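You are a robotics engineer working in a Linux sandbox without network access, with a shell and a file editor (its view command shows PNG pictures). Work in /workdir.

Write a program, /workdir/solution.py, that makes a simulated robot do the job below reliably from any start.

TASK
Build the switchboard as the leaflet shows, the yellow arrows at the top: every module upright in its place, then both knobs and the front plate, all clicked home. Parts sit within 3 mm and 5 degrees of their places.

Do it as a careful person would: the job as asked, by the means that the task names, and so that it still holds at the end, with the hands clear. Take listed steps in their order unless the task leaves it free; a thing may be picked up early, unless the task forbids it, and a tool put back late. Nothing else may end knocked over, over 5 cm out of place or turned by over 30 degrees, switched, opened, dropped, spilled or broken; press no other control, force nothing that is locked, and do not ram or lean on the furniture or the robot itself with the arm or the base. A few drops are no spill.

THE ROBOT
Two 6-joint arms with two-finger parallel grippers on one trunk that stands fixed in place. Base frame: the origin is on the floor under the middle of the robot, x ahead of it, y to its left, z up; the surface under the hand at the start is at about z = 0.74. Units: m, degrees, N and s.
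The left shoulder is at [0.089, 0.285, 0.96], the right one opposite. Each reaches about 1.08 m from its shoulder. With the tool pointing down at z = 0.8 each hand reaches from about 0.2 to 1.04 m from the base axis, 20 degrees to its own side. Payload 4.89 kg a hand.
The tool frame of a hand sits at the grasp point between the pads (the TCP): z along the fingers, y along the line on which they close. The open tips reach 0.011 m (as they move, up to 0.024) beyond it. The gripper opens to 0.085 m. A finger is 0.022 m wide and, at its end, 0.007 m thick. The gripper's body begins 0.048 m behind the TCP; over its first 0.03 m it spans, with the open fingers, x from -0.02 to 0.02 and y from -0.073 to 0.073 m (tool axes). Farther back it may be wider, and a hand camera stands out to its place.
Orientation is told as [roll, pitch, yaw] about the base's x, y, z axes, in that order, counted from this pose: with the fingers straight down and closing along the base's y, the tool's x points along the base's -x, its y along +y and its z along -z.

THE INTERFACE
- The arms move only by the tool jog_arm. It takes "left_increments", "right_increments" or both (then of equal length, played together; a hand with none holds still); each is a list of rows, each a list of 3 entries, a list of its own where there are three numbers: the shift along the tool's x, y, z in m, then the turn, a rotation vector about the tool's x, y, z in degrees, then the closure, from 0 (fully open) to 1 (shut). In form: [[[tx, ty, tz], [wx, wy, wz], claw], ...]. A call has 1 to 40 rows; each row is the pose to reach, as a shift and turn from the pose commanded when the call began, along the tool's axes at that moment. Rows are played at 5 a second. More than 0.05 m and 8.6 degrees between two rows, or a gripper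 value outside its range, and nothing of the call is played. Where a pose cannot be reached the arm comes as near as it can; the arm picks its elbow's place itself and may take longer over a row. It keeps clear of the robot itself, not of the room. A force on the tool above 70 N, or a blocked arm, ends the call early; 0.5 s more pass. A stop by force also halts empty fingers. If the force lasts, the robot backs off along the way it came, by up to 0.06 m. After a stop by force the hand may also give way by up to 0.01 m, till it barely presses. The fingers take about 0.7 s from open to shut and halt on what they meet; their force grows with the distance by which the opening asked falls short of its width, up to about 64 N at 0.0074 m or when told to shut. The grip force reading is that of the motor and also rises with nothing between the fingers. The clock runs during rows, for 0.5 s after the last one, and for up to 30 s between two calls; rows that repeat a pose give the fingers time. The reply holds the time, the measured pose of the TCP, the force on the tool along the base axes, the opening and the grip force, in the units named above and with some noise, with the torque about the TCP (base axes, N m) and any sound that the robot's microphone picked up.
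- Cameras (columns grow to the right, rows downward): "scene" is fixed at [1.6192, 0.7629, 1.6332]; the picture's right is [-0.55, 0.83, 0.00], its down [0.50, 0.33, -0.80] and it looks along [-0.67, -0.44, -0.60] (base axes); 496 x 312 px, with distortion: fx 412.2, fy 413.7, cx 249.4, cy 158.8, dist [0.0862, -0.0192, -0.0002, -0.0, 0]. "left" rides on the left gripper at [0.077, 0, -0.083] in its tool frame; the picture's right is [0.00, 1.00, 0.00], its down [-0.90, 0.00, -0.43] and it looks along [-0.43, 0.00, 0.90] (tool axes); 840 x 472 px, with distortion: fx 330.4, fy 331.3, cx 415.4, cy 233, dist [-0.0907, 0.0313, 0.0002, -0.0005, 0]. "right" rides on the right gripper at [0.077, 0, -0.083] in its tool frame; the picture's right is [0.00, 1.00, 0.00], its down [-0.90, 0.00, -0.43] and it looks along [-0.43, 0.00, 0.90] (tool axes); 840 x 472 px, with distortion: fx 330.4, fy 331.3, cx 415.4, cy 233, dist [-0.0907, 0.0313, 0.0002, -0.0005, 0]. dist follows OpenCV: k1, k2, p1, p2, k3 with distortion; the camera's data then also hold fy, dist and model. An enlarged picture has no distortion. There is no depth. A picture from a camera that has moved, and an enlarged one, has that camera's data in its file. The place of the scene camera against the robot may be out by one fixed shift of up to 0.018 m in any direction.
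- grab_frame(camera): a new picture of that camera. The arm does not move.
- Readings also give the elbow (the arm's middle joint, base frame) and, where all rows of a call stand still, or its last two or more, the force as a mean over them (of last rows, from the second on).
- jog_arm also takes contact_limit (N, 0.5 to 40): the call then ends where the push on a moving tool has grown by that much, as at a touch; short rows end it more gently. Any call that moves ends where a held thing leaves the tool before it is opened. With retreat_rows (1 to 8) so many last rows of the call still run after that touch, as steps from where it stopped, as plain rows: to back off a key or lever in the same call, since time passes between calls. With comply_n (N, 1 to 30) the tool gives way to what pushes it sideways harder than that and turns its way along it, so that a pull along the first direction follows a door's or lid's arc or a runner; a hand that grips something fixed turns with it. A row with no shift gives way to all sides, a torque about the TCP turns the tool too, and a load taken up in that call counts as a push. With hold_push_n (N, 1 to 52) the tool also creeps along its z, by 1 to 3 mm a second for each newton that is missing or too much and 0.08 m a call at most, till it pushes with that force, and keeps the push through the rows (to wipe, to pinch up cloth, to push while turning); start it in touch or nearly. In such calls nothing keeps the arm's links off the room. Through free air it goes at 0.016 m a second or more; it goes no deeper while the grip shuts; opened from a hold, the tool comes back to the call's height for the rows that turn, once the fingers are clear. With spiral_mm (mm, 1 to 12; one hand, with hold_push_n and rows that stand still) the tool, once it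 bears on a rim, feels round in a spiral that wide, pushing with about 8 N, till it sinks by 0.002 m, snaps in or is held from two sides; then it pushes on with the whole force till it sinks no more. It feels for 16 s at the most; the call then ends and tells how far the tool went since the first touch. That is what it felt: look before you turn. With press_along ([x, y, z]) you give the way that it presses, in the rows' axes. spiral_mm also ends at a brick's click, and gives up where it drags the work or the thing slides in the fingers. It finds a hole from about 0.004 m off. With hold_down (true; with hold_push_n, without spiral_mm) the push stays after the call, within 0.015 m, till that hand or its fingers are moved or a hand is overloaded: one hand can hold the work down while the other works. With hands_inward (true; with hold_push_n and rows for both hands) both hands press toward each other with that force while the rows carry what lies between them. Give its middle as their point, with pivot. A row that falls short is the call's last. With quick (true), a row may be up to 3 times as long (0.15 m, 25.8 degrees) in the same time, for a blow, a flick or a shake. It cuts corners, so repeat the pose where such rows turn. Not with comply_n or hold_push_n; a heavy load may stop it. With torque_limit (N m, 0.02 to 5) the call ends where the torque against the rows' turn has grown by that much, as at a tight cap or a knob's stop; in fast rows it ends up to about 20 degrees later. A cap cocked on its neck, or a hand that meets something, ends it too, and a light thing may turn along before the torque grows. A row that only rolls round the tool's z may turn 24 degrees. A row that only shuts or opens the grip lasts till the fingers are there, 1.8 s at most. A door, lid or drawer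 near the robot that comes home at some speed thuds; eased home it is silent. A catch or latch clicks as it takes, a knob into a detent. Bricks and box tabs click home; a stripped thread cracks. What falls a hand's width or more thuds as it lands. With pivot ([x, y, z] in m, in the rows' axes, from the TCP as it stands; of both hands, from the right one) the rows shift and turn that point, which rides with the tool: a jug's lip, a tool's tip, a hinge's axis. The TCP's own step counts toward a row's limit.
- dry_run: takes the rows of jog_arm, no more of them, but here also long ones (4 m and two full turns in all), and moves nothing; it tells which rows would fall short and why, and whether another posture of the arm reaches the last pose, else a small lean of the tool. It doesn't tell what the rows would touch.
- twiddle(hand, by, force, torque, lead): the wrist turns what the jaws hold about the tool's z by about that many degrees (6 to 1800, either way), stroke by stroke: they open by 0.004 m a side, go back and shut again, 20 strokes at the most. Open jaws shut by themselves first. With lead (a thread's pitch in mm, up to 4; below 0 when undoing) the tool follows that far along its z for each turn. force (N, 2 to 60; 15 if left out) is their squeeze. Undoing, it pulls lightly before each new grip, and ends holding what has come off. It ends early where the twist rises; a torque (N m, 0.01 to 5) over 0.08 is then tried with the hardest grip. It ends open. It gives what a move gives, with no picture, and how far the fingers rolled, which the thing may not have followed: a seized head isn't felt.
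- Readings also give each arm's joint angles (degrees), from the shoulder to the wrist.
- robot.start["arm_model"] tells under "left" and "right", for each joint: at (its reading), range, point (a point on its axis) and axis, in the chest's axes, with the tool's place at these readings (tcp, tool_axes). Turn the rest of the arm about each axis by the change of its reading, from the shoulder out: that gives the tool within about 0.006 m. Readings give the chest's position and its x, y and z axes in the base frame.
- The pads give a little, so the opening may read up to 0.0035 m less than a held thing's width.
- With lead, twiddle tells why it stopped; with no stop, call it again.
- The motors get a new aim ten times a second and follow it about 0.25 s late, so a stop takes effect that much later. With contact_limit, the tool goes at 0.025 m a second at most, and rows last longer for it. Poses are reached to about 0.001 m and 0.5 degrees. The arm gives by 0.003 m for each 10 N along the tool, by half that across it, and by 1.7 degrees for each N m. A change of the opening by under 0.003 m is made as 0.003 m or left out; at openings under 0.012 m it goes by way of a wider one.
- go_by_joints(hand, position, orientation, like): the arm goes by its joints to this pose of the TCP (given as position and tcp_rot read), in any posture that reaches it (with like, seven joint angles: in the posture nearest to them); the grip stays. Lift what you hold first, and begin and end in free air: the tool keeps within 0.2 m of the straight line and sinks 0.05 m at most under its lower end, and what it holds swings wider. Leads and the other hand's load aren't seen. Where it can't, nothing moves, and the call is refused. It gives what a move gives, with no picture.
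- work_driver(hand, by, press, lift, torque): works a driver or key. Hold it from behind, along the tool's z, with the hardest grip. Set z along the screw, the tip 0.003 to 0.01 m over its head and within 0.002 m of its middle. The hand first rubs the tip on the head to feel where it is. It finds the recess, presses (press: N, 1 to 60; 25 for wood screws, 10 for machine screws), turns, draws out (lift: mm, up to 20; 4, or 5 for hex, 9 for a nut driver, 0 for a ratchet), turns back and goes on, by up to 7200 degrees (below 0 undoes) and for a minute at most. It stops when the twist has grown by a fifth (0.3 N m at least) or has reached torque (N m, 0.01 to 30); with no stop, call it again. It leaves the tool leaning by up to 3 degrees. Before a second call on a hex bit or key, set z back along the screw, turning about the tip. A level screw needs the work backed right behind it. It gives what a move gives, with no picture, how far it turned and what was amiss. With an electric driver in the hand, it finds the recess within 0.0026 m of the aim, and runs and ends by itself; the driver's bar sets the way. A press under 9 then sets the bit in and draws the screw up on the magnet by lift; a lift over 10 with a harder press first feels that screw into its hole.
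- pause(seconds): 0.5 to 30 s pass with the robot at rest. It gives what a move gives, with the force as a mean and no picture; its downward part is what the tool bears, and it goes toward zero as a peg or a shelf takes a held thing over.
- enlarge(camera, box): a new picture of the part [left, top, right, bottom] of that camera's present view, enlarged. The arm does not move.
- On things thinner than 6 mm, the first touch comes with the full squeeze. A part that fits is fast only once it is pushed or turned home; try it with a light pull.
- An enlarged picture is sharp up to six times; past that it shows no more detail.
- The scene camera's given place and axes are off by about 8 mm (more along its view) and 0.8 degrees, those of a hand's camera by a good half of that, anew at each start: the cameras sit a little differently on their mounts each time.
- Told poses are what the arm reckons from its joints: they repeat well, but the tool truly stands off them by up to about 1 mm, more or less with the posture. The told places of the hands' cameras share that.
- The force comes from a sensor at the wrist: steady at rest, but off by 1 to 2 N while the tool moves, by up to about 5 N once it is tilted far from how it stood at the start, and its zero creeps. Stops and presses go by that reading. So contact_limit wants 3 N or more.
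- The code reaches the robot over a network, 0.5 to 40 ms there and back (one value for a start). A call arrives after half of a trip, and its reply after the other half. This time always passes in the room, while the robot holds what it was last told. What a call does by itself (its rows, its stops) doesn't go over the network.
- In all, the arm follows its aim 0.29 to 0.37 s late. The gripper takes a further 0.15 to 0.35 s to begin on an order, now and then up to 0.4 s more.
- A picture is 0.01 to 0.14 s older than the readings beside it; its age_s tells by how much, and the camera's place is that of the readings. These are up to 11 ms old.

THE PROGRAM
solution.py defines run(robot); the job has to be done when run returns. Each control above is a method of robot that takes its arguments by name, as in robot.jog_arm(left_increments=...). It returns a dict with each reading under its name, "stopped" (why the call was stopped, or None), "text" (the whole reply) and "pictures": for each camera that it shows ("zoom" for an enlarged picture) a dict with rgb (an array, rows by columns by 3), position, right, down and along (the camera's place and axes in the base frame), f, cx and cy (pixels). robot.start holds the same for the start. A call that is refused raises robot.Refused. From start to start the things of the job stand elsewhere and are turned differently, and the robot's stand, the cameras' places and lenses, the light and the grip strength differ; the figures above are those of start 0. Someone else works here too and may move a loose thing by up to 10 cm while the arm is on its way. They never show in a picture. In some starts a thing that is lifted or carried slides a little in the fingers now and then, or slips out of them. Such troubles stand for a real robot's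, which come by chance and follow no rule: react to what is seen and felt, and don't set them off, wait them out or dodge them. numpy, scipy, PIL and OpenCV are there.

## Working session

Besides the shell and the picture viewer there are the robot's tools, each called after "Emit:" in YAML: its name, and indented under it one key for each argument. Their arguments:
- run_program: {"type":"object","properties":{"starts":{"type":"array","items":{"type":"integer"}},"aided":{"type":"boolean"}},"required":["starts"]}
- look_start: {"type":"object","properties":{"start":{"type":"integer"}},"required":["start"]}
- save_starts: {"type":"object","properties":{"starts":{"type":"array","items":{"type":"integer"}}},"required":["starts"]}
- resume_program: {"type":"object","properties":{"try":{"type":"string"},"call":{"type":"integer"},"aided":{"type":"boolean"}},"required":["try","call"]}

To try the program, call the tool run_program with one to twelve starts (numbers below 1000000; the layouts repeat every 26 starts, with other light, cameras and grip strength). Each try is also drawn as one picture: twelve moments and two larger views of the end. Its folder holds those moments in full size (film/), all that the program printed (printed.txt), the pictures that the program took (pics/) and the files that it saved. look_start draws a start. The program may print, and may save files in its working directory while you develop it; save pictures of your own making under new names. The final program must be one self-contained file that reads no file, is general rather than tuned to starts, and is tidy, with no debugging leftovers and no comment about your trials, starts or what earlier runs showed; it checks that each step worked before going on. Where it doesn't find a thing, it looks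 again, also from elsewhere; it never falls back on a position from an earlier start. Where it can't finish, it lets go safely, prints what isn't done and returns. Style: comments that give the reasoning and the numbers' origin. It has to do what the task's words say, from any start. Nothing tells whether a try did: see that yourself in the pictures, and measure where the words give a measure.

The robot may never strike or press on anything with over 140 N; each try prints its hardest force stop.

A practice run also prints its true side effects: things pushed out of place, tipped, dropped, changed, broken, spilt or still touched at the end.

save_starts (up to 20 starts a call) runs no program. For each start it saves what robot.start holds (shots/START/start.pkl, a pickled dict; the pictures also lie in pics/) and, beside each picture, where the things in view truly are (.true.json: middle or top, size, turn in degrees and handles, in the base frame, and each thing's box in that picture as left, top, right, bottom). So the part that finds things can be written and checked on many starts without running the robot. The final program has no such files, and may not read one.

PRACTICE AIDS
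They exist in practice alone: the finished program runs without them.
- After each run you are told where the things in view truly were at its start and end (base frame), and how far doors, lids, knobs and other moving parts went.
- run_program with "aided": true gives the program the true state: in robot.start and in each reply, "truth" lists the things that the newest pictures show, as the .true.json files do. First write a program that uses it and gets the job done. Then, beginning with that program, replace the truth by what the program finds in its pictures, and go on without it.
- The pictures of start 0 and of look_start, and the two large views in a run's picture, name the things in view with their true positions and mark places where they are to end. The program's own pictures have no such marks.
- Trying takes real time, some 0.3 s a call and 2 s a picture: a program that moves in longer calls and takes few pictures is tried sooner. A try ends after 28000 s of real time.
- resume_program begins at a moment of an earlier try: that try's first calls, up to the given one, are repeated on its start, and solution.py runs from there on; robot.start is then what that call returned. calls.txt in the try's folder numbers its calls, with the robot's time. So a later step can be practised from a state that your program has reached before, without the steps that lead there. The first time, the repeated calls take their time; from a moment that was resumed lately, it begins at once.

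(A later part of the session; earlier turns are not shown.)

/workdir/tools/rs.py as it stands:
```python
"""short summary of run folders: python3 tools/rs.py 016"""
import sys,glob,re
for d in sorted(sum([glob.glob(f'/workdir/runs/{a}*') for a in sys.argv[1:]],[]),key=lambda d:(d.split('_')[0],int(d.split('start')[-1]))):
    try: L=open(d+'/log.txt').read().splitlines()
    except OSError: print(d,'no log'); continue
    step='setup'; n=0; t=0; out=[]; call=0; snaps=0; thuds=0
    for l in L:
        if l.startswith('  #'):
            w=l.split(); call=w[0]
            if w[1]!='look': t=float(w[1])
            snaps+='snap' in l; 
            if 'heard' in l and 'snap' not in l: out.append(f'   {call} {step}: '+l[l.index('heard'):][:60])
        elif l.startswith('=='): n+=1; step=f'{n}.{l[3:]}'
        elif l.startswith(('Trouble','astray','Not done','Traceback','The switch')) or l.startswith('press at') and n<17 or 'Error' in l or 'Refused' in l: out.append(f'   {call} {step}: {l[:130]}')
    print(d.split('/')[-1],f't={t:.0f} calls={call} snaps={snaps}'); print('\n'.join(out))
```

```bash
cd /workdir && python3 tools/rs.py 025 | grep -v astray | cut -c1-125; grep -l "leant\|heard: pop" runs/025*/log.txt; grep -h "plate lies" runs/025*/log.txt | head -30
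```

```text
025_start52 t=719 calls=#392 snaps=17
   #389 17.front plate: The switchboard is built.
025_start53 t=740 calls=#405 snaps=17
   #402 17.front plate: The switchboard is built.
025_start54 t=745 calls=#419 snaps=17
   #100 5.bell push: Trouble: the fingers didn't close on the bell push
   #163 7.fan regulator: Trouble: stopped in row 36 (left hand): the held thing left the tool; the commanded pose is now the 
   #416 17.front plate: The switchboard is built.
025_start55 t=724 calls=#399 snaps=17
   #224 11.five-pin insert: Trouble: stopped in row 14 (left hand): the held thing left the tool; the commanded pose is now t
   #396 17.front plate: The switchboard is built.
025_start56 t=687 calls=#389 snaps=17
   #386 17.front plate: The switchboard is built.
025_start57 t=749 calls=#437 snaps=17
   #352 17.front plate: Trouble: stopped in row 13 (left hand): the held thing left the tool; the commanded pose is now the m
   #434 17.front plate: The switchboard is built.
025_start58 t=754 calls=#422 snaps=17
   #153 7.fan regulator: Trouble: stopped in row 1 (left hand): the held thing left the tool; the commanded pose is now the m
   #241 11.five-pin insert: Trouble: the five-pin insert slipped out
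   #260 11.five-pin insert: press at 1.2004790810085584
   #419 17.front plate: The switchboard is built.
025_start59 t=718 calls=#401 snaps=17
   #232 12.power switch: Trouble: stopped in row 11 (left hand): the held thing left the tool; the commanded pose is now the 
   #398 17.front plate: The switchboard is built.
025_start60 t=772 calls=#414 snaps=17
   #411 17.front plate: The switchboard is built.
025_start61 t=830 calls=#468 snaps=17
   #222 10.dimmer: Trouble: stopped in row 6 (left hand): the held thing left the tool; the commanded pose is now the measure
   #250 10.dimmer: Trouble: no dimmer is to be seen
   #465 17.front plate: The switchboard is built.
025_start62 t=737 calls=#391 snaps=17
   #388 17.front plate: The switchboard is built.
025_start63 t=747 calls=#407 snaps=17
   #281 14.five-pin insert: Trouble: stopped in row 1 (left hand): the held thing left the tool; the commanded pose is now th
   #404 17.front plate: The switchboard is built.
plate lies [1.9288 1.5779 1.1108 1.4617] [-0.0877  0.0865] 0.8557919621749409
plate lies [1.5433 1.0405 0.7131 1.2159] [ 0.2536 -0.1218] 0.9386574074074074
plate lies [1.6846 0.7487 0.6266 1.5624] [0.0801 0.1418] 0.8983050847457628
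plate lies [1.1412 0.8051 0.844  1.1801] [0.2057 0.1315] 0.8751545117428925
plate lies [1.1353 0.9049 0.7062 0.9366] [0.1758 0.0939] 0.8988636363636363
plate lies [1.2888 1.3629 1.1792 1.1051] [-0.171   0.2526] 0.7822485207100591
plate lies [0.4823 0.4907 1.0237 1.0153] [0.0152 0.3548] 0.9132473622508792
plate lies [0.9492 0.2792 0.3077 0.9777] [ 0.3717 -0.6933] 0.8581997533908755
plate lies [1.0841 0.9025 0.7381 0.9196] [ 0.6275 -0.212 ] 0.8573200992555832
plate lies [1.8094 1.403  0.5438 0.9502] [-0.0661 -0.2362] 0.8850299401197604
plate lies [1.9421 1.57   0.99   1.3621] [ 0.0993 -0.2516] 0.8808705612829324
plate lies [1.15   1.3106 1.1835 1.0229] [-0.4281  0.1151] 0.8879310344827587
```

```bash
cd /workdir && ls runs | tail -30; cat tools/build.sh; wc -l src/*.py solution.py
```

```text
021_start42
021_start43
021_start44
021_start45
022_start38
023_start116
023_start117
023_start118
023_start119
023_start120
023_start121
023_start46
023_start47
023_start48
023_start49
023_start50
023_start51
024_start48
025_start52
025_start53
025_start54
025_start55
025_start56
025_start57
025_start58
025_start59
025_start60
025_start61
025_start62
025_start63
#!/bin/bash
# with arguments: development build (keeps the single-quoted debug prints); without: the final file
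cd /workdir; cat src/p*.py > core.py
if [ -n "$1" ]; then cat core.py "$@" > solution.py; else grep -v "^ *print('" core.py > solution.py; fi
    95 src/p1_base.py
   229 src/p2_shapes.py
   312 src/p3_vision.py
   155 src/p4_arm.py
   309 src/p5_world.py
   206 src/p6_hand.py
   640 src/p7_job.py
  2017 solution.py
  3963 total
```

```bash
cd /workdir && tools/build.sh && grep -n "print(" solution.py; python3 -c "import solution"; wc solution.py; sed -n 1,330p solution.py
```

```text
1899:                print(f"Trouble: {trouble}")
1926:        print("The switchboard is built.")
1928:        print(f"Not done ({error}):", ", ".join(step.kind for step in job.to_do))
  1929  13210 101524 solution.py
"""Builds the switchboard that the leaflet shows, with the left hand and its camera.

Each thing is known as a small solid model. Its colours tell roughly where it is, and fitting its edges to a
picture tells that to a fraction of a millimetre. The hand takes the parts in the leaflet's order, stands up those
that lie, measures load and box in one picture (so that the camera's errors cancel), lowers the load until it
touches, and presses until it is heard to click. A check that fails raises Trouble; the hand is then freed, the
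bench is looked at again, and the step is repeated.

Units are m and degrees, and mm where a number is multiplied by MM. A pose is a 4 x 4 matrix, in the base frame
unless it is said otherwise.
"""
from collections import Counter, namedtuple
from contextlib import suppress
from copy import copy
from functools import lru_cache
from itertools import islice, product
from operator import itemgetter

import cv2
import numpy as np
from scipy.ndimage import gaussian_filter
from scipy.spatial import ConvexHull
from scipy.spatial.distance import cdist
from scipy.spatial.transform import Rotation

inv, norm, first = np.linalg.inv, np.linalg.norm, itemgetter(0)
MM = 1e-3
X, Y, UP = np.eye(3)


class Trouble(Exception):
    """A step did not work; the caller looks again and decides what to do."""


# ---------------------------------------------------------------- geometry

def turn(axis, degrees):
    return Rotation.from_euler(axis, degrees, degrees=True).as_matrix()


def pose(p=(0, 0, 0), R=None):
    T = np.eye(4)
    T[:3, 3] = p
    if R is not None:
        T[:3, :3] = R
    return T


def twist(x):
    """The pose for a shift (m) and a rotation vector (rad)."""
    return pose(x[:3], Rotation.from_rotvec(x[3:]).as_matrix())


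def apply(T, points):
    return np.asarray(points) @ T[:3, :3].T + T[:3, 3]


def shifted(T, by):
    return pose(by) @ T


def raised(T, by):
    return shifted(T, by * UP)


def backed(T, by):
    return T @ pose([0, 0, -by])


def spun(T, degrees):
    return T @ pose(R=turn("z", degrees))


def heading(v):
    return np.degrees(np.arctan2(v[1], v[0]))


def wrap(degrees):
    return (degrees + 180) % 360 - 180


def angle_between(A, B):
    return np.degrees(Rotation.from_matrix(A[:3, :3].T @ B[:3, :3]).magnitude())


DOWN = np.diag([-1.0, 1.0, -1.0])  # the tool's axes at roll = pitch = yaw = 0


def hand_axes(yaw, pitch=0.0):
    """Jaws level. A pitch above 0 lifts the camera's side of the hand."""
    return turn("z", yaw) @ turn("y", pitch) @ DOWN


def hand_yaw(T):
    return wrap(heading(T[:3, 1]) - 90)


# ---------------------------------------------------------------- shapes
# All sizes are in mm, measured in close pictures of the parts.

def oblong(x0, x1, y0, y1, z):
    return np.array([[x0, y0, z], [x1, y0, z], [x1, y1, z], [x0, y1, z]], float)


def centred(w, h, z, x=0.0, y=0.0):
    return oblong(x - w / 2, x + w / 2, y - h / 2, y + h / 2, z)


def disc(r, z, x=0.0, y=0.0, n=10):
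    a = 2 * np.pi * np.arange(n) / n
    r = r * 2 / (1 + np.cos(np.pi / n))  # so that the sides straddle the true circle
    return np.column_stack([x + r * np.cos(a), y + r * np.sin(a), np.full(n, z)])


def block(x0, x1, y0, y1, z0, z1, paint=None):
    return oblong(x0, x1, y0, y1, z0), oblong(x0, x1, y0, y1, z1), paint


def unit_normal(face):
    n = np.cross(face, np.roll(face, -1, 0)).sum(0)
    return n / norm(n)


def within(face, points):
    """Which points, seen along the normal of a convex face, lie inside it."""
    inward = np.cross(unit_normal(face), np.roll(face, -1, 0) - face)
    return (((points[:, None] - face) * inward).sum(2) >= 0).all(1)


def scatter(face, spacing):
    """Points spread over a convex face, and the area that each stands for."""
    n = unit_normal(face)
    u = (face[1] - face[0]) / norm(face[1] - face[0])
    axes = np.array([u, np.cross(n, u)])
    flat = (face - face[0]) @ axes.T
    low, size = flat.min(0), np.ptp(flat, axis=0)
    counts = np.maximum(1, np.round(size / spacing)).astype(int)
    grid = np.stack(np.meshgrid(*[(np.arange(k) + 0.5) / k for k in counts]), -1).reshape(-1, 2)
    points = face[0] + (low + grid * size) @ axes
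    return points[within(face, points)], size.prod() / counts.prod()


class Shape:
    """Convex solids (lower outline, upper outline, paint) and flat marks (outline, paint).

    It keeps points on its skin, to compare colours, and points on its edges, to fit a pose.
    Of a flat thing, given with its outlines, only the top counts.
    """

    def __init__(self, solids, marks=(), spacing=None, outlines=None):
        faces, self.hulls, lines = [], [], []
        planes = np.zeros((len(solids), max(len(s[0]) for s in solids) + 2, 4))
        planes[..., 3] = -1
        for k, (low, high, paint) in enumerate(solids):
            low, high, n = low * MM, high * MM, len(low)
            own = [low[::-1], high] + [np.array([low[i - 1], low[i], high[i], high[i - 1]]) for i in range(n)]
            planes[k, :n + 2] = [[*unit_normal(f), -unit_normal(f) @ f[0]] for f in own]
            faces += [(f, paint) for f in own]
            self.hulls.append(np.vstack([low, high]))
            lines += [(ring[i - 1], ring[i]) for ring in (low, high) for i in range(n)]
            lines += list(zip(low, high)) if n == 4 else []
        self.planes, self.corners = planes, np.vstack(self.hulls)
        self.low, self.high = self.corners.min(0), self.corners.max(0)
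        self.middle = (self.low + self.high) / 2
        marks = [(outline * MM, paint) for outline, paint in marks]
        self.faces = faces + marks
        if spacing:
            rings = [m[0] for m in marks]
            if outlines is not None:
                faces = [(face, paint) for face, paint in faces if unit_normal(face)[2] > 0.9]
                lines, rings = [], rings + [o * MM for o in outlines]
            self.cover(faces, marks, spacing * MM)
            self.trace(lines + [(ring[i - 1], ring[i]) for ring in rings for i in range(len(ring))], spacing * MM)

    def depth(self, points):
        """How far outside the shape each point is (below 0 inside); near corners a little too small."""
        return (points @ self.planes[..., :3].transpose(0, 2, 1) + self.planes[:, None, :, 3]).max(2).min(0)

    def cover(self, faces, marks, spacing):
        rows = []
        for k, (face, paint) in enumerate(faces + marks):
            is_mark, n = k >= len(faces), unit_normal(face)
            points, area = scatter(face, spacing / 2 if is_mark else spacing)
            keep = self.depth(points + 0.2 * MM * n) > 0
            for mark, _ in [] if is_mark else marks:
                keep &= ~(within(mark, points) & (abs((points - mark[0]) @ unit_normal(mark)) < MM))
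            rows += [(p, n, area, PAINTS[paint], is_mark) for p in points[keep]]
        self.skin, self.normals, self.areas, self.paints, self.marked = map(np.array, zip(*rows))
        self.order = np.argsort(np.arange(len(rows)) * 0.618034 % 1)  # any first few are evenly spread

    def trace(self, lines, spacing):
        rows = {}
        for a, b in lines:
            n = max(1, round(norm(b - a) / spacing))
            for t in (np.arange(n) + 0.5) / n:
                rows[tuple(np.round(a + t * (b - a), 6))] = (b - a) / norm(b - a)
        self.rim, self.rim_along = np.array(list(rows)), np.array(list(rows.values()))

    def resting(self, down):
        """The turn that lays the shape on the side toward `down`, and how high its middle then is."""
        hull = ConvexHull(self.corners - self.middle).equations
        *normal, offset = hull[np.argmax(hull[:, :3] @ down / -hull[:, 3])]
        return Rotation.align_vectors([-UP], [normal])[0].as_matrix(), -offset

    def hides(self, points, eye):
        """Which points lie behind the shape for an eye; all in the shape's own frame."""
        normals, offsets = self.planes[..., :3], self.planes[..., 3]
        at_point = points @ normals.transpose(0, 2, 1) + offsets[:, None] + 0.05 * MM
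        at_eye = (normals @ eye + offsets)[:, None] + 0.05 * MM
        cross = at_point / np.where(at_point == at_eye, 1e-12, at_point - at_eye)
        enter = np.where(at_point > 0, np.where(at_eye > 0, 2, cross), 0).max(2)
        leave = np.where((at_point <= 0) & (at_eye > 0), cross, 1).min(2)
        return (enter < leave).any(0)


class Group:
    """(shape, pose) pairs that move as one; enough of a Shape to fit its edges."""

    def __init__(self, members):
        self.members, self.middle = members, members[0][0].middle
        self.rim = np.vstack([apply(T, shape.rim) for shape, T in members])
        self.rim_along = np.vstack([shape.rim_along @ T[:3, :3].T for shape, T in members])

    def hides(self, points, eye):
        hidden = np.zeros(len(points), bool)
        for shape, T in self.members:
            hidden[~hidden] = shape.hides(apply(inv(T), points[~hidden]), apply(inv(T), eye))
        return hidden


# Colours of faces that look up, in a picture scaled so that the bench's wood has the colour WOOD.
WOOD = np.array([165.0, 136.0, 92.0])
PAINTS = {"white": (230, 225, 201), "grey": (144, 144, 135), "dark": (74, 74, 70), "black": (68, 67, 62),
          "yellow": (216, 175, 39), "red": (175, 66, 58), "blue": (77, 108, 162), "green": (86, 184, 76),
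          "steel": (178, 178, 170), "box": (96, 96, 92), "label": (228, 198, 95), "brown": (104, 81, 61),
          "paper": (190, 185, 167), "print": (76, 62, 49), "hole": (42, 41, 37)}

PITCH, ROW_PITCH = 22.5, 66.0  # of the box's slots along a row, and of its rows
LENGTH, NECK, FACE = 44.6, 22.0, 32.0  # a module's length; heights of its head's underside and face
BOX_TOP, KNOB_HEIGHT, SHAFT_TOP, PLATE_THICK = 46.0, 16.0, 44.0, 8.0


def module_shape(units, paint, extra=(), marks=()):
    """A head on a dark body with a tapered foot. It stands on z = 0, its top end toward +y."""
    width = units * PITCH - 0.6
    solids = [(centred(width - 7.7, 35.8, 0), centred(width - 3.3, 40.2, 4.5), "dark"),
              (centred(width - 3.3, 40.2, 4.5), centred(width - 3.3, 40.2, NECK), "dark"),
              (centred(width, LENGTH, NECK), centred(width, LENGTH, FACE), paint)]
    return Shape(solids + list(extra), marks, spacing=2.2)


def switch_shape(paint, mark):
    top = centred(18.2, 38.2, FACE + 0.9)
    top[:2, 2] = FACE + 3.0  # the rocker stands out farther at the lower end
    flag = centred(10, 4, FACE + 1.5, y=13.5)
    return module_shape(1, paint, [(centred(18.2, 38.2, FACE), top, paint)], [(flag, mark)])


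def dial_shape(paint, mark, dots):
    marks = [(disc(1.65, FACE, 18 * np.cos(a), 18 * np.sin(a), 6), mark)
             for a in np.radians(np.linspace(-30, 210, dots))]
    marks.append((np.array([[-9, -19.5, FACE], [9, -19.5, FACE], [9, -15, FACE]]), mark))
    return module_shape(2, paint, [(disc(3, FACE, n=8), disc(2.8, SHAFT_TOP, n=8), "steel")], marks)


def knob_shape(radius, paint):
    ring = lambda r, z: disc(r, z, n=20)
    bevel, bore = KNOB_HEIGHT - 1.5, (disc(3.4, 0)[::-1], "hole")
    return Shape([(ring(radius - 0.3, 0), ring(radius, bevel), paint),
                  (ring(radius, bevel), ring(radius - 1.5, KNOB_HEIGHT), paint)], [bore], spacing=2.2)


def frame_shape(size, window, heights, edges_at, paint, marks=()):
    """A slab with three windows, one for each row, on walls if it is off the ground.

    It lies between the two `heights`; its edges are plain to see at the heights `edges_at`.
    """
    (w, h), (a, b) = np.array(size) / 2, np.array(window) / 2
    ys = [-h, -ROW_PITCH - b, -ROW_PITCH + b, -b, b, ROW_PITCH - b, ROW_PITCH + b, h]
    solids = [block(-a, a, y0, y1, *heights, paint) for y0, y1 in zip(ys[::2], ys[1::2])]
    solids += [block(-w, -a, -h, h, *heights, paint), block(a, w, -h, h, *heights, paint)]
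    if heights[0]:
        walls = [(-w, 3 - w, -h, h), (w - 3, w, -h, h), (-w, w, -h, 3 - h), (-w, w, h - 3, h)]
        solids += [block(*wall, 0, heights[0], paint) for wall in walls]
    outlines = [centred(*size, z) for z in edges_at]
    outlines += [centred(*window, z, y=k * ROW_PITCH) for z in edges_at for k in (-1, 0, 1)]
    return Shape(solids, marks, spacing=5, outlines=outlines)


def leaflet_shape():
    """The board in its own plane, with the dark pictures of the finished switchboard."""
    quad = lambda *corners: np.pad(np.array(corners, float), [(0, 0), (0, 1)])
    marks = [(oblong(107, 194, 12, 115, 0), "print"), (quad((5, 43), (77, 30), (96, 102), (23, 115)), "print"),
             (quad((-92, 37), (-27, 25), (-9, 91), (-75, 102)), "print"),
             (quad((-195, 155), (-125, 143), (-107, 222), (-177, 234)), "box")]
    shape = Shape([block(-210, 210, 0, 300, -4, 0, "paper")], marks, spacing=12, outlines=[])
    outline = oblong(-210, 210, 0, 300, 0) * MM
    shape.trace([(outline[i - 1], outline[i]) for i in range(4)], 8 * MM)
    return shape


SHAPES = {
    "light switch": switch_shape("white", "red"),
    "two-way switch": switch_shape("grey", "red"),
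    "bell push": switch_shape("yellow", "black"),
    "power switch": switch_shape("red", "white"),
    "charger": module_shape(1, "black", marks=[(centred(7.4, 12.2, FACE, y=y), "steel") for y in (-6.8, 9.8)]
                            + [(disc(1.9, FACE, y=-17.5, n=6), "green")]),
    "five-pin insert": module_shape(2, "white", marks=[
        (disc(r, FACE, x, y, 8), "black")
        for r, x, y in [(4.4, 0, 12.3), (2.4, -10.3, 0), (2.4, 10.3, 0), (3.2, -9.6, -10), (3.2, 9.6, -10)]]),
    "fan regulator": dial_shape("blue", "white", 5),
    "dimmer": dial_shape("grey", "black", 11),
    "white knob": knob_shape(14, "white"),
    "black knob": knob_shape(12, "black"),
    "front plate": frame_shape((191.6, 227.8), (136.9, 46.9), (0, PLATE_THICK), (0, PLATE_THICK), "brown"),
}
PLATE, DIVIDER = SHAPES["front plate"], ROW_PITCH - 46.9  # the width of the plate's bars between two windows
BOX = frame_shape((171.8, 207.8), (132.1, 41.1), (BOX_TOP - 4, BOX_TOP), (BOX_TOP,), "box",
                  [(centred(60, 13, BOX_TOP, y=95.5), "label")])
BOX_BAR = ROW_PITCH - 41.1
LEAFLET = leaflet_shape()
LEAFLET_REST = pose([0, 0, 4 * MM], turn("x", 60))  # it leans back on its stand
BATTENS = 24.5  # the height of the battens on which the plate waits


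# ---------------------------------------------------------------- vision

def tones(rgb):
    """Brightness and two hues on a log scale; the 20 keeps the grain of dark pixels small."""
```

```bash
cd /workdir && sed -n 330,800p solution.py
```

```text
    """Brightness and two hues on a log scale; the 20 keeps the grain of dark pixels small."""
    r, g, b = np.moveaxis(np.log(np.asarray(rgb, np.float32) + 20), -1, 0)
    return np.stack([(r + g + b) / 3, r - g, g - b], -1)


def wood_colour(rgb):
    """The median colour of the light, orange pixels, or None where there are few.

    Each camera has its own brightness and colour cast, so the bench serves as a colour chart. The ranges are
    the tones of WOOD (0.17 and 0.33), with room for any such cast.
    """
    pixels = cv2.resize(rgb, None, fx=0.2, fy=0.2, interpolation=cv2.INTER_AREA).reshape(-1, 3).astype(float)
    light, red, yellow = tones(pixels).T
    wood = (red > 0.04) & (red < 0.36) & (yellow > 0.17) & (yellow < 0.6) & (light > 4.45)
    if wood.mean() < 0.04:
        return None
    wood &= light > np.percentile(light[wood], 30)
    return np.median(pixels[wood], 0)


class View:
    """An enlarged (so undistorted) picture, its camera, and what of the hand is in the way."""

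    def __init__(self, picture, mount, wood, tool, gap):
        u, _, v = np.linalg.svd(np.column_stack([picture[k] for k in ("right", "down", "along")]))
        self.told = pose(picture["position"], u @ v)
        self.camera = self.told @ mount
        self.f, self.centre = picture["f"], np.array([picture["cx"], picture["cy"]])
        self.rgb, self.tool, self.hand = picture["rgb"], tool, [(hand_shape(gap), tool)]
        self.size = np.array(self.rgb.shape[1::-1])
        own = wood_colour(self.rgb)
        self.wood = wood if own is None else own
        rgb = cv2.GaussianBlur(self.rgb.astype(np.float32), (0, 0), 0.8) * (WOOD / self.wood).astype(np.float32)
        self.roots = 16 * np.sqrt(rgb + 4)  # so that edges between dark faces count too
        self.tones = tones(rgb)
        light, red, yellow = np.moveaxis(self.tones - tones(WOOD), -1, 0)
        # Shadows make the wood much darker, but hardly change its hue.
        self.woodiness = np.exp(-0.5 * ((light / np.where(light > 0, 0.16, 0.42)) ** 2
                                        + (red / 0.055) ** 2 + (yellow / 0.075) ** 2), dtype=np.float32)
        self.ground = np.log(STRAY + self.woodiness)

    @property
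    def eye(self):
        return self.camera[:3, 3]

    def project(self, points, camera=None):
        camera = self.camera if camera is None else camera
        q = (points - camera[:3, 3]) @ camera[:3, :3]
        return q[..., :2] / np.maximum(q[..., 2:], 0.01) * self.f + self.centre

    def pixels(self):
        return np.dstack(np.meshgrid(*map(np.arange, self.size)))

    def on_plane(self, pixels, z):
        flat = (np.asarray(pixels, float) - self.centre) / self.f
        rays = np.concatenate([flat, np.ones_like(flat[..., :1])], -1) @ self.camera[:3, :3].T
        return self.eye + rays * (z - self.eye[2]) / np.minimum(rays[..., 2:], -0.05)

    def framed(self, points, border=2):
        uv = self.project(points)
        return ((uv > border) & (uv < self.size - 1 - border)).all(-1)

    def clear(self, points, others=()):
        """Which points are in the picture and not behind the hand or the given (shape, pose) pairs."""
        seen = self.framed(points)
        for shape, T in self.hand + list(others):
            if seen.any():
                back = inv(T)
                seen[seen] = ~shape.hides(apply(back, points[seen]), apply(back, self.eye))
        return seen

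    def outline(self, things, grow=0):
        """The pixels that (shape, pose) pairs cover, grown by so many pixels."""
        mask = np.zeros(self.size[::-1], np.uint8)
        for shape, T in things:
            for hull in shape.hulls:
                points = apply(T, hull)
                ahead = (points - self.eye) @ self.camera[:3, 2:3] - 0.02
                a, b = np.nonzero((ahead > 0) & (ahead <= 0).T)  # what reaches behind the camera is cut off
                cuts = points[a] + (points[b] - points[a]) * ahead[a] / (ahead[a] - ahead[b])
                points = np.vstack([points[ahead[:, 0] > 0], cuts])
                if len(points):
                    cv2.fillConvexPoly(mask, cv2.convexHull(self.project(points).round().astype(np.int32)), 1)
        return cv2.dilate(mask, np.ones((2 * grow + 1,) * 2, np.uint8)) > 0

    def draw(self, things, bench):
        """What each pixel would show of the hand, the things or the bench: a number for the surface, and its depth."""
        rays = np.dstack([(self.pixels() - self.centre) / self.f, np.ones(self.size[::-1])])
        depth = (bench - self.eye[2]) / np.minimum(rays @ self.camera[2, :3], -0.05)
        surfaces = np.zeros(depth.shape, np.uint8)
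        for shape, T in self.hand + things:
            for face, paint in shape.faces:
                face = apply(T, face)
                corners = (face - self.eye) @ self.camera[:3, :3]
                normal = unit_normal(corners)
                if normal @ corners[0] < -MM and corners[:, 2].min() > 0.01:
                    outline = self.project(face).round().astype(np.int32)
                    at = np.nonzero(cv2.fillConvexPoly(np.zeros(depth.shape, np.uint8), outline, 1))
                    z = normal @ corners[0] / np.minimum(rays[at] @ normal, -1e-6)
                    nearer = z < depth[at] + MM  # marks come after the faces that they are on
                    at = at[0][nearer], at[1][nearer]
                    surfaces[at] = 2 * [*PAINTS, None].index(paint) + 1 + (unit_normal(face)[2] > 0.7)
                    depth[at] = z[nearer]
        return surfaces, np.float32(depth)

    def edges(self, points, along, reach):
        """Looks across each edge, `reach` pixels either way: the pixel found, the way across, a weight."""
        uv = self.project(points)
        tangent = self.project(points + 0.1 * MM * along) - uv
        tangent /= norm(tangent, axis=1, keepdims=True) + 1e-12
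        across = tangent[:, ::-1] * [1, -1]
        steps = np.arange(-reach - 1, reach + 2)
        grid = (uv[:, None, None] + steps[:, None, None] * across[:, None, None]
                + np.array([-2, 0, 2])[:, None] * tangent[:, None, None]).astype(np.float32).reshape(len(uv), -1, 2)
        profile = cv2.remap(self.roots, grid[..., 0], grid[..., 1], cv2.INTER_LINEAR,
                            borderMode=cv2.BORDER_REPLICATE).reshape(len(uv), len(steps), 3, 3).mean(2)
        slope = norm(profile[:, 2:] - profile[:, :-2], axis=2) / 2
        before, here, after, steps = slope[:, :-2], slope[:, 1:-1], slope[:, 2:], steps[2:-2]
        merit = (here >= before) * (here >= after) * np.minimum(here, 15) * np.exp(-(steps / reach) ** 2)
        best = (np.arange(len(uv)), merit.argmax(1))
        bend = np.minimum(before[best] - 2 * here[best] + after[best], -1e-6)
        offset = steps[best[1]] + np.clip(0.5 * (before[best] - after[best]) / bend, -0.5, 0.5)
        weight = (merit[best] > 0) * (here[best] > 2) * np.minimum(here[best] / 8, 1)  # a slope under 2 is grain
        return uv + offset[:, None] * across, across, weight


STRAY = 0.012  # the likelihood of a colour that is neither wood nor the expected paint
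TONE_SPREAD = np.array([0.15, 0.06, 0.07])  # how far a paint's tones vary with the light
SIDE_LIGHT = np.array([0.53, 0.47, 0.39])  # upright faces are dimmer, and lit warmly by the bench


def commonness(views, surfaces=0):
    """For each picture, the log of how usual each pixel's colour is among all pixels of the same surface."""
    cells = np.array([np.clip((view.tones - [3, -1, -1]) / TONE_SPREAD * 2, 0, 63).astype(int) @ [4096, 64, 1]
                      for view in views], np.int32)
    usual = np.zeros(cells.shape, np.float32)
    for surface in np.unique(surfaces):
        own = np.broadcast_to(np.equal(surfaces, surface), cells.shape)
        shares = np.bincount(cells[own], minlength=64 ** 3).reshape(64, 64, 64) / own.sum()
        usual[own] = gaussian_filter(shares, 2).ravel()[cells[own]] * (8 * np.pi) ** 1.5  # a kernel of height 1
    return np.log(STRAY + usual)


def colour_evidence(view, at, paints, up, ground):
    """The log odds that pixels show these paints, on faces that look up so far, and not the ground.

    The right colour, where it is like nothing around, gives log(0.5 / STRAY) = 3.7; bare wood gives -6.3.
    """
    expected = tones(paints * (SIDE_LIGHT + (1 - SIDE_LIGHT) * up))
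    spread = ((1 + 0.6 * (1 - up)) * TONE_SPREAD + 0.2 * abs(expected) * [0, 1, 1]).astype(np.float32)
    match = np.log(0.5) - 0.5 * (((view.tones[at] - expected) / spread) ** 2).sum(-1)
    # A wrong colour counts against it only so far, and most where the bench shows through.
    return np.maximum(match - ground[at], np.log(0.15 * STRAY) - view.ground[at], dtype=np.float32)


def likeness(shape, T, view, others=(), shifts=None, count=None):
    """How much better the shape at T explains the colours than the bare bench does.

    Returns the evidence summed over the seen skin, and that skin's area (both in mm^2);
    with shifts, one sum for each shift of T, taken from `count` points.
    """
    eye = apply(inv(T), view.eye)
    rays = eye - shape.skin
    facing = (rays * shape.normals).sum(1) / norm(rays, axis=1)
    pick = shape.order[facing[shape.order] > 0.05]
    every, pick = len(pick) / max(1, len(pick[:count])), pick[:count]
    pick = pick[~shape.hides(shape.skin[pick], eye)]
    if shifts is None:
        pick = pick[view.clear(apply(T, shape.skin[pick]), others)]
    weights = shape.areas[pick] * facing[pick] * every / MM ** 2 * np.where(shape.marked[pick], 2, 1)
    uv = view.project(apply(T, shape.skin[pick])[None] + (0 if shifts is None else shifts[:, None])).round().astype(int)
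    at = np.clip(uv[..., 1], 0, view.size[1] - 1), np.clip(uv[..., 0], 0, view.size[0] - 1)
    up = np.clip(shape.normals[pick] @ T[2, :3], -0.5, 1)[:, None]
    evidence = colour_evidence(view, at, shape.paints[pick], up, view.ground) * ((uv >= 0) & (uv < view.size)).all(-1)
    return (evidence[0] if shifts is None else evidence) @ weights, weights.sum()


def seen_edges(shape, T, view, others, reach):
    """Which of the shape's edge points are in view, with what View.edges finds for them."""
    points = apply(T, shape.rim)
    seen = view.clear(points, [(shape, T)] + list(others))
    if not seen.any():
        return seen, np.zeros((0, 2)), np.zeros((0, 2)), np.zeros(0)
    pixels = int(np.clip(reach * view.f / norm(points[seen].mean(0) - view.eye), 3, 60))
    return (seen, *view.edges(points[seen], shape.rim_along[seen] @ T[:3, :3].T, pixels))


FLAT = np.array([1, 1, 0, 0, 0, 1.0])  # a thing that rests on a known height: x, y and turn are free
MOUNT_PLAY = np.array([5 * MM] * 3 + [0.01] * 3)  # the task's figure for how a hand's camera sits


def fit(shape, T, views, others=(), free=FLAT, reaches=(4, 2.5, 1.5, 0.8, 0.6), axes=np.eye(3), mount=np.zeros(6)):
    """Moves the shape's edges onto the pictures' edges.

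    `free` says how far (m, rad) the pose may stray along and about `axes`, `mount` the same for the
    camera on the hand (the views are then corrected), `reaches` (mm) how far edges are sought in
    each round. Returns the pose and the share of edge points that then agree.
    """
    frame, cameras = pose(apply(T, shape.middle), axes), [view.camera for view in views]
    local, spread = inv(frame) @ T, np.concatenate([free, mount])
    placed = lambda x: frame @ twist(x[:6]) @ local
    x, loose, share = np.zeros(12), np.flatnonzero(spread), 0.0
    for reach in reaches:
        found = [seen_edges(shape, placed(x), view, others, reach * MM) for view in views]
        found = [(shape.rim[seen], *rest) for seen, *rest in found]
        weights = np.concatenate([f[3] for f in found])
        if (weights > 0).sum() < 12:
            return placed(x), 0.0
        scale = np.concatenate([norm(apply(placed(x), f[0]) - view.eye, axis=1) / view.f for f, view in zip(found, views)])

        def misses(x):
            now, error = placed(x), twist(x[6:])
            return scale * np.concatenate([((view.project(apply(now, points), camera @ error) - pixels) * across).sum(1)
                                           for view, camera, (points, pixels, across, _) in zip(views, cameras, found)])

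        for _ in range(3):
            miss = misses(x)
            slopes = np.column_stack([(misses(x + 1e-5 * np.eye(12)[k]) - miss) / 1e-5 for k in loose])
            # Neighbouring points err alike, so each counts as if it were only good to 1 mm.
            w = weights / (1 + (miss / np.maximum(0.25 * reach * MM, 0.5 * scale)) ** 2) / MM ** 2
            prior = 1 / spread[loose] ** 2
            x[loose] -= np.linalg.solve(slopes.T * w @ slopes + np.diag(prior), slopes.T * w @ miss + prior * x[loose])
        share = np.mean((weights > 0) & (abs(misses(x)) < np.maximum(0.5 * MM, 1.2 * scale)))
        for view, camera in zip(views, cameras):
            view.camera = camera @ twist(x[6:])
    return placed(x), share


class Hunt:
    """Seeks a shape in any pose by its colours, in pictures of a scene that is known but for the `gaudy` things."""

    def __init__(self, shape, views, things, gaudy, bench):
        surfaces, self.depths = zip(*[view.draw(things, bench) for view in views])
        self.shape, self.views, self.random = shape, [copy(view) for view in views], np.random.default_rng(0)
        # The plate can cover a surface whole, so its colour is weighed against all that the pictures show.
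        for view, ground in zip(self.views, commonness(views, 0 if shape is PLATE else surfaces)):
            view.ground = np.where(view.outline(gaudy, 15), 0, ground)
        self.pick, self.size = shape.order[:120], max(shape.high[1], 0.02)  # about half of its length
        paints, self.which = np.unique(shape.paints[self.pick], axis=0, return_inverse=True)
        self.evidence = [np.maximum(-3, [[colour_evidence(view, ..., paint, up, view.ground) for up in (0, 0.5, 1)]
                                         for paint in paints]) for view in self.views]

    def sights(self, points, slack):
        """For each view: the points' rays, their pixels, which are in the picture, and which not behind a known thing."""
        for view, depth in zip(self.views, self.depths):
            rays, uv = points - view.eye, view.project(points).round().astype(int)
            u, v = np.moveaxis(np.clip(uv, 0, view.size - 1), -1, 0)
            yield rays, (v, u), (u == uv[..., 0]) & (v == uv[..., 1]), rays @ view.camera[:3, 2] < depth[v, u] + slack

    def likely(self, places):
        """Of the places, those where all pictures show the shape's paints out of place; the likeliest first."""
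        rating = 0
        for view, evidence, (rays, at, framed, clear) in zip(self.views, self.evidence, self.sights(places, 12 * MM)):
            odd = gaussian_filter(np.maximum(0, evidence.max((0, 1))), self.size / 3 * view.f / np.median(norm(rays, axis=1)))
            rating = rating + np.log(0.2 + odd[at] * framed * clear)
        while len(places):
            best = places[rating.argmax()]
            yield best
            apart = norm(places - best, axis=1) > self.size
            places, rating = places[apart], rating[apart]

    def scores(self, middles, turns):
        if len(middles) > 1500:  # in lots, to save memory
            return np.concatenate([self.scores(middles[k:k + 1500], turns[k:k + 1500]) for k in range(0, len(middles), 1500)])
        shape, pick, back, total = self.shape, self.pick, turns.as_matrix().transpose(0, 2, 1), 0
        points, normals = (shape.skin[pick] - shape.middle) @ back + middles[:, None], shape.normals[pick] @ back
        up = np.clip(2 * normals[..., 2], 0, 2).round().astype(int)
        for evidence, (rays, at, framed, clear) in zip(self.evidence, self.sights(points, 2 * MM)):
            facing = np.maximum(0, -(rays * normals).sum(2) / norm(rays, axis=2))
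            # Hidden skin counts against a pose, or else the shape would be sought inside other things.
            total = total + np.where(clear, evidence[(self.which.ravel(), up, *at)], -0.5) * facing * framed
        return total @ (shape.areas[pick] * np.where(shape.marked[pick], 2, 1))

    def climb(self, middles, turns, count=50, steps=24):
        """The best of the poses each climb by random steps that get ever smaller. Returns them, the best first."""
        best = np.argsort(-self.scores(middles, turns))[:count]
        for size in np.geomspace(6 * MM, 0.7 * MM, 12):
            best, moves = np.repeat(best, steps), self.random.normal(0, size, (2, count * steps, 3))
            moves[:, ::steps] = 0
            middles = middles[best] + moves[0]
            turns = Rotation.from_rotvec(moves[1] / self.shape.high[1]) * turns[best]
            rated = self.scores(middles, turns)
            best = rated.reshape(count, steps).argmax(1) + steps * np.arange(count)
        best = best[np.argsort(-rated[best])]
        return middles[best], turns[best]

    def poses(self, place):
        """The best few poses near a place. It searches twice, since a part looks much the same in several turns."""
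        turns, spreads = Rotation.from_quat(self.random.normal(size=(6000, 4))), [self.size / 3, 2 * MM]
        if self.shape is PLATE:  # nothing on the bench is high enough to tilt it much
            turns = Rotation.from_euler("xyz", self.random.normal(size=(30000, 3)) * [0.3, 0.3, 10])
            spreads = [[0.05, 0.05, 0.02], 6 * MM]
        for spread in spreads:
            middles, climbed = self.climb(place + self.random.normal(0, spread, (len(turns), 3)), turns)
            place = middles[0]
        found = []
        for middle, R in zip(middles, climbed.as_matrix()):
            T = pose(middle, R) @ pose(-self.shape.middle)
            if all(angle_between(T, other) > 12 for other in found):
                found.append(T)
        return found[:8]

    def variants(self, T):
        """Poses that a fit of edges may have mistaken for T: a little off, and turned by right angles."""
        jolts = self.random.normal(size=(10, 6)) * np.repeat([1.5 * MM, 3 * MM / self.shape.high[1]], 3)
        middle = pose(self.shape.middle)
        return [spun(T, a) for a in (90, 180, 270)] + [T @ middle @ twist(jolt) @ inv(middle) for jolt in jolts]


# ---------------------------------------------------------------- the arm

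OPEN = 85 * MM


def tip_reach(gap):
    """How far the fingertips stand beyond the TCP. They swing on a 57 mm link, from the task's 24 mm to its 11 mm."""
    return 24 * MM - (57 * MM - np.sqrt((57 * MM) ** 2 - (gap / 2 - 6 * MM) ** 2))


def closure(gap):
    return float(np.clip(1 - gap / OPEN, 0, 1))


def finger_blocks(gap):
    """The fingers and their links as blocks in the tool's frame (mm), measured in side views."""
    tip, y = tip_reach(gap) / MM, gap / 2 / MM
    blocks = []
    for side in (1, -1):
        for half, inner, outer, front, back in [(11, y, y + 7, tip, tip - 38), (11, y + 7, y + 13.5, tip - 6, tip - 38),
                                                (19, y - 4, y + 32, tip - 37, -48)]:
            blocks.append(block(-half, half, *sorted([side * inner, side * outer]), back, front))
    return blocks


def hand_shape(gap):
    """What of the hand its own camera sees."""
    return Shape(finger_blocks(gap) + [block(-20, 20, -75, 75, -70, -47)])


def lattice(solid, spacing):
    """Points on the outside of a block, its corners among them."""
    low, high = solid[0].min(0), solid[1].max(0)
    axes = [np.linspace(a, b, int((b - a) / spacing) + 2) for a, b in zip(low, high)]
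    grid = np.stack(np.meshgrid(*axes), -1).reshape(-1, 3)
    return grid[((grid == low) | (grid == high)).any(1)] * MM


@lru_cache(maxsize=None)
def hand_points(gap_mm):
    """The whole hand: fingers, knuckles, body, the camera and the block opposite to it."""
    rest = [block(-20, 20, -75, 75, -98, -47), block(-38, 38, -38, 38, -200, -98),
            block(38, 97, -20, 20, -110, -80), block(-55, -32, -18, 18, -118, -79)]
    fingers = [lattice(b, 5 if b[1][0, 0] > -15 else 10) for b in finger_blocks(gap_mm * MM)]
    return np.vstack(fingers + [lattice(b, 16) for b in rest])


class Reach:
    """Closed-form joint angles of the left arm, with its lengths from the arm model."""
    # Joint angles that keep the arm inside its ranges, off its singular postures and off itself.
    LOW = np.array([-120, -60, 12, 35, 22, -173])
    HIGH = np.array([120, 100, 152, 230, 150, 173])

    def __init__(self, start):
        model = start["arm_model"]["left"]
        axes, origin = np.array(start["chest axes"]), np.array(start["chest position"])
        base, shoulder, _, elbow, wrist1, wrist2, _ = np.array(model["point"]) @ axes + origin
        tcp = np.array(model["tcp"]) @ axes + origin
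        across, along = np.array(model["axis"])[[1, 5]] @ axes
        down = np.array(model["tool_axes"])[2] @ axes
        self.base = base
        self.upper = norm(np.cross(elbow - shoulder, across))
        self.fore = norm(np.cross(wrist1 - elbow, across))
        self.side = (wrist2 - base) @ across
        self.wrist = (tcp - wrist2) @ along
        self.hand = (tcp - wrist2) @ down

    def solve(self, T):
        """The joint angles, and points along the wrist and forearm."""
        x, z = T[:3, 0], T[:3, 2]
        wrist3 = T[:3, 3] - self.hand * z
        w = wrist3 - self.base
        phi = np.arctan2(w[1], w[0]) - np.arcsin(np.clip(self.side / norm(w[:2]), -1, 1))
        out, across = np.array([np.cos(phi), np.sin(phi), 0]), np.array([-np.sin(phi), np.cos(phi), 0])
        lean = np.arctan2(z @ out, z[2]) % (2 * np.pi) - np.pi / 2
        link = np.sin(lean) * out + np.cos(lean) * UP
        w = w - self.wrist * link
        r, h = w @ out, w[2]
        bend = (r * r + h * h - self.upper ** 2 - self.fore ** 2) / (2 * self.upper * self.fore)
        elbow = np.arccos(np.clip(bend, -1, 1))
        shoulder = np.arctan2(r, h) - np.arctan2(self.fore * np.sin(elbow), self.upper + self.fore * bend)
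        q = np.degrees([-phi, shoulder, elbow, shoulder + elbow + np.pi / 2 - lean,
                        np.arccos(-z @ across), np.arctan2(np.cross(link, x) @ z, -link @ x)])
        wrist2 = wrist3 - self.wrist * link
        wrist1 = wrist2 - self.side * across
        forearm = self.base + self.upper * (np.sin(shoulder) * out + np.cos(shoulder) * UP) - wrist1
        return q, np.array([wrist3, wrist2, wrist1, wrist1 + 0.25 * forearm, wrist1 + 0.5 * forearm])

    def margin(self, T):
        """Degrees left to the nearest joint limit; below 0 where the pose is out of reach."""
        q, points = self.solve(T)
        if norm((points[0] - self.base)[:2]) < 0.15:  # the wrist can't come so near the first axis
            return -90.0
        return min((q - self.LOW).min(), (self.HIGH - q).min())

    def spin_between(self, A, B):
        """The turn about the vertical from A to B that keeps the last joint within its range."""
        qa, qb = self.solve(A)[0], self.solve(B)[0]
        rough = (qb[5] - qb[0]) - (qa[5] - qa[0])
        return rough + wrap(hand_yaw(B) - hand_yaw(A) - rough)


class Arm:
    """Turns poses in the base frame into jog_arm's rows, and keeps the newest readings."""

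    def __init__(self, robot, side):
        self.robot, self.side = robot, side
        self.clicks = 0  # how many have been heard, less the pops of parts that came loose again
        self.read(robot.start)
        self.aim, self.opening = self.pose.copy(), OPEN

    def listen(self, reply):
        heard = " ".join(line for line in reply["text"].splitlines() if "heard" in line)
        self.clicks += heard.count("snap") + heard.count("click") - heard.count("pop")

    def read(self, reply):
        get = lambda name: np.array(reply[f"{self.side}_{name}"])
        self.listen(reply)
        self.pose = pose(get("position"), turn("xyz", get("tcp_rot")) @ DOWN)
        self.gap = float(get("finger_gap"))

    def play(self, poses, opening=None, **options):
        """Plays poses as rows, 40 to a call. Returns why the call was stopped, or None."""
        if opening is not None:
            self.opening = opening
        while poses:
            batch, poses = poses[:40], poses[40:]
            steps = [inv(self.aim) @ T for T in batch]
            rows = [[S[:3, 3].tolist(), Rotation.from_matrix(S[:3, :3]).as_rotvec(degrees=True).tolist(),
                     closure(self.opening)] for S in steps]
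            reply = self.robot.jog_arm(**{f"{self.side}_increments": rows}, **options)
            self.read(reply)
            # Within a long way the arm lags behind its aim; at the end, or after a touch, it rests where it reads.
            self.aim = self.pose.copy() if reply["stopped"] or options or not poses else batch[-1]
            if reply["stopped"]:
                return reply["stopped"]
        return None

    def line(self, A, B, step=0.04, spin=None):
        """Poses from A to B, at most `step` and 7.5 degrees apart (a row may have 0.05 m and 8.6 degrees)."""
        a, b = hand_yaw(A), hand_yaw(B)
        if spin is None:
            spin = wrap(b - a)
        lean_a, lean_b = turn("z", -a) @ A[:3, :3], turn("z", -b) @ B[:3, :3]
        lean = Rotation.from_matrix(lean_b @ lean_a.T).as_rotvec()
        way = B[:3, 3] - A[:3, 3]
        n = int(max(norm(way) / step, np.hypot(spin, np.degrees(norm(lean))) / 7.5)) + 1
        return [pose(A[:3, 3] + t * way,
                     turn("z", a + t * spin) @ Rotation.from_rotvec(t * lean).as_matrix() @ lean_a)
                for t in np.arange(1, n + 1) / n]

    def move(self, T, opening=None, step=0.04, rest=1, **options):
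        return self.play(self.line(self.aim, T, step) + [T] * rest, opening, **options)


# ---------------------------------------------------------------- what is where

CELL = 4 * MM
LEFT_SHOULDER = np.array([0.089, 0.285])  # the task's figure
# A map of all in front of the robot that the left hand can reach, with a rim for things that stand farther off.
GRID = np.stack(np.meshgrid(np.arange(0.1, 1.45, CELL), np.arange(-0.45, 0.85, CELL), indexing="ij"), -1)
# Rooms that the hand keeps out of: the whole box, the plate's stand (between its battens), the leaflet with its prop.
```

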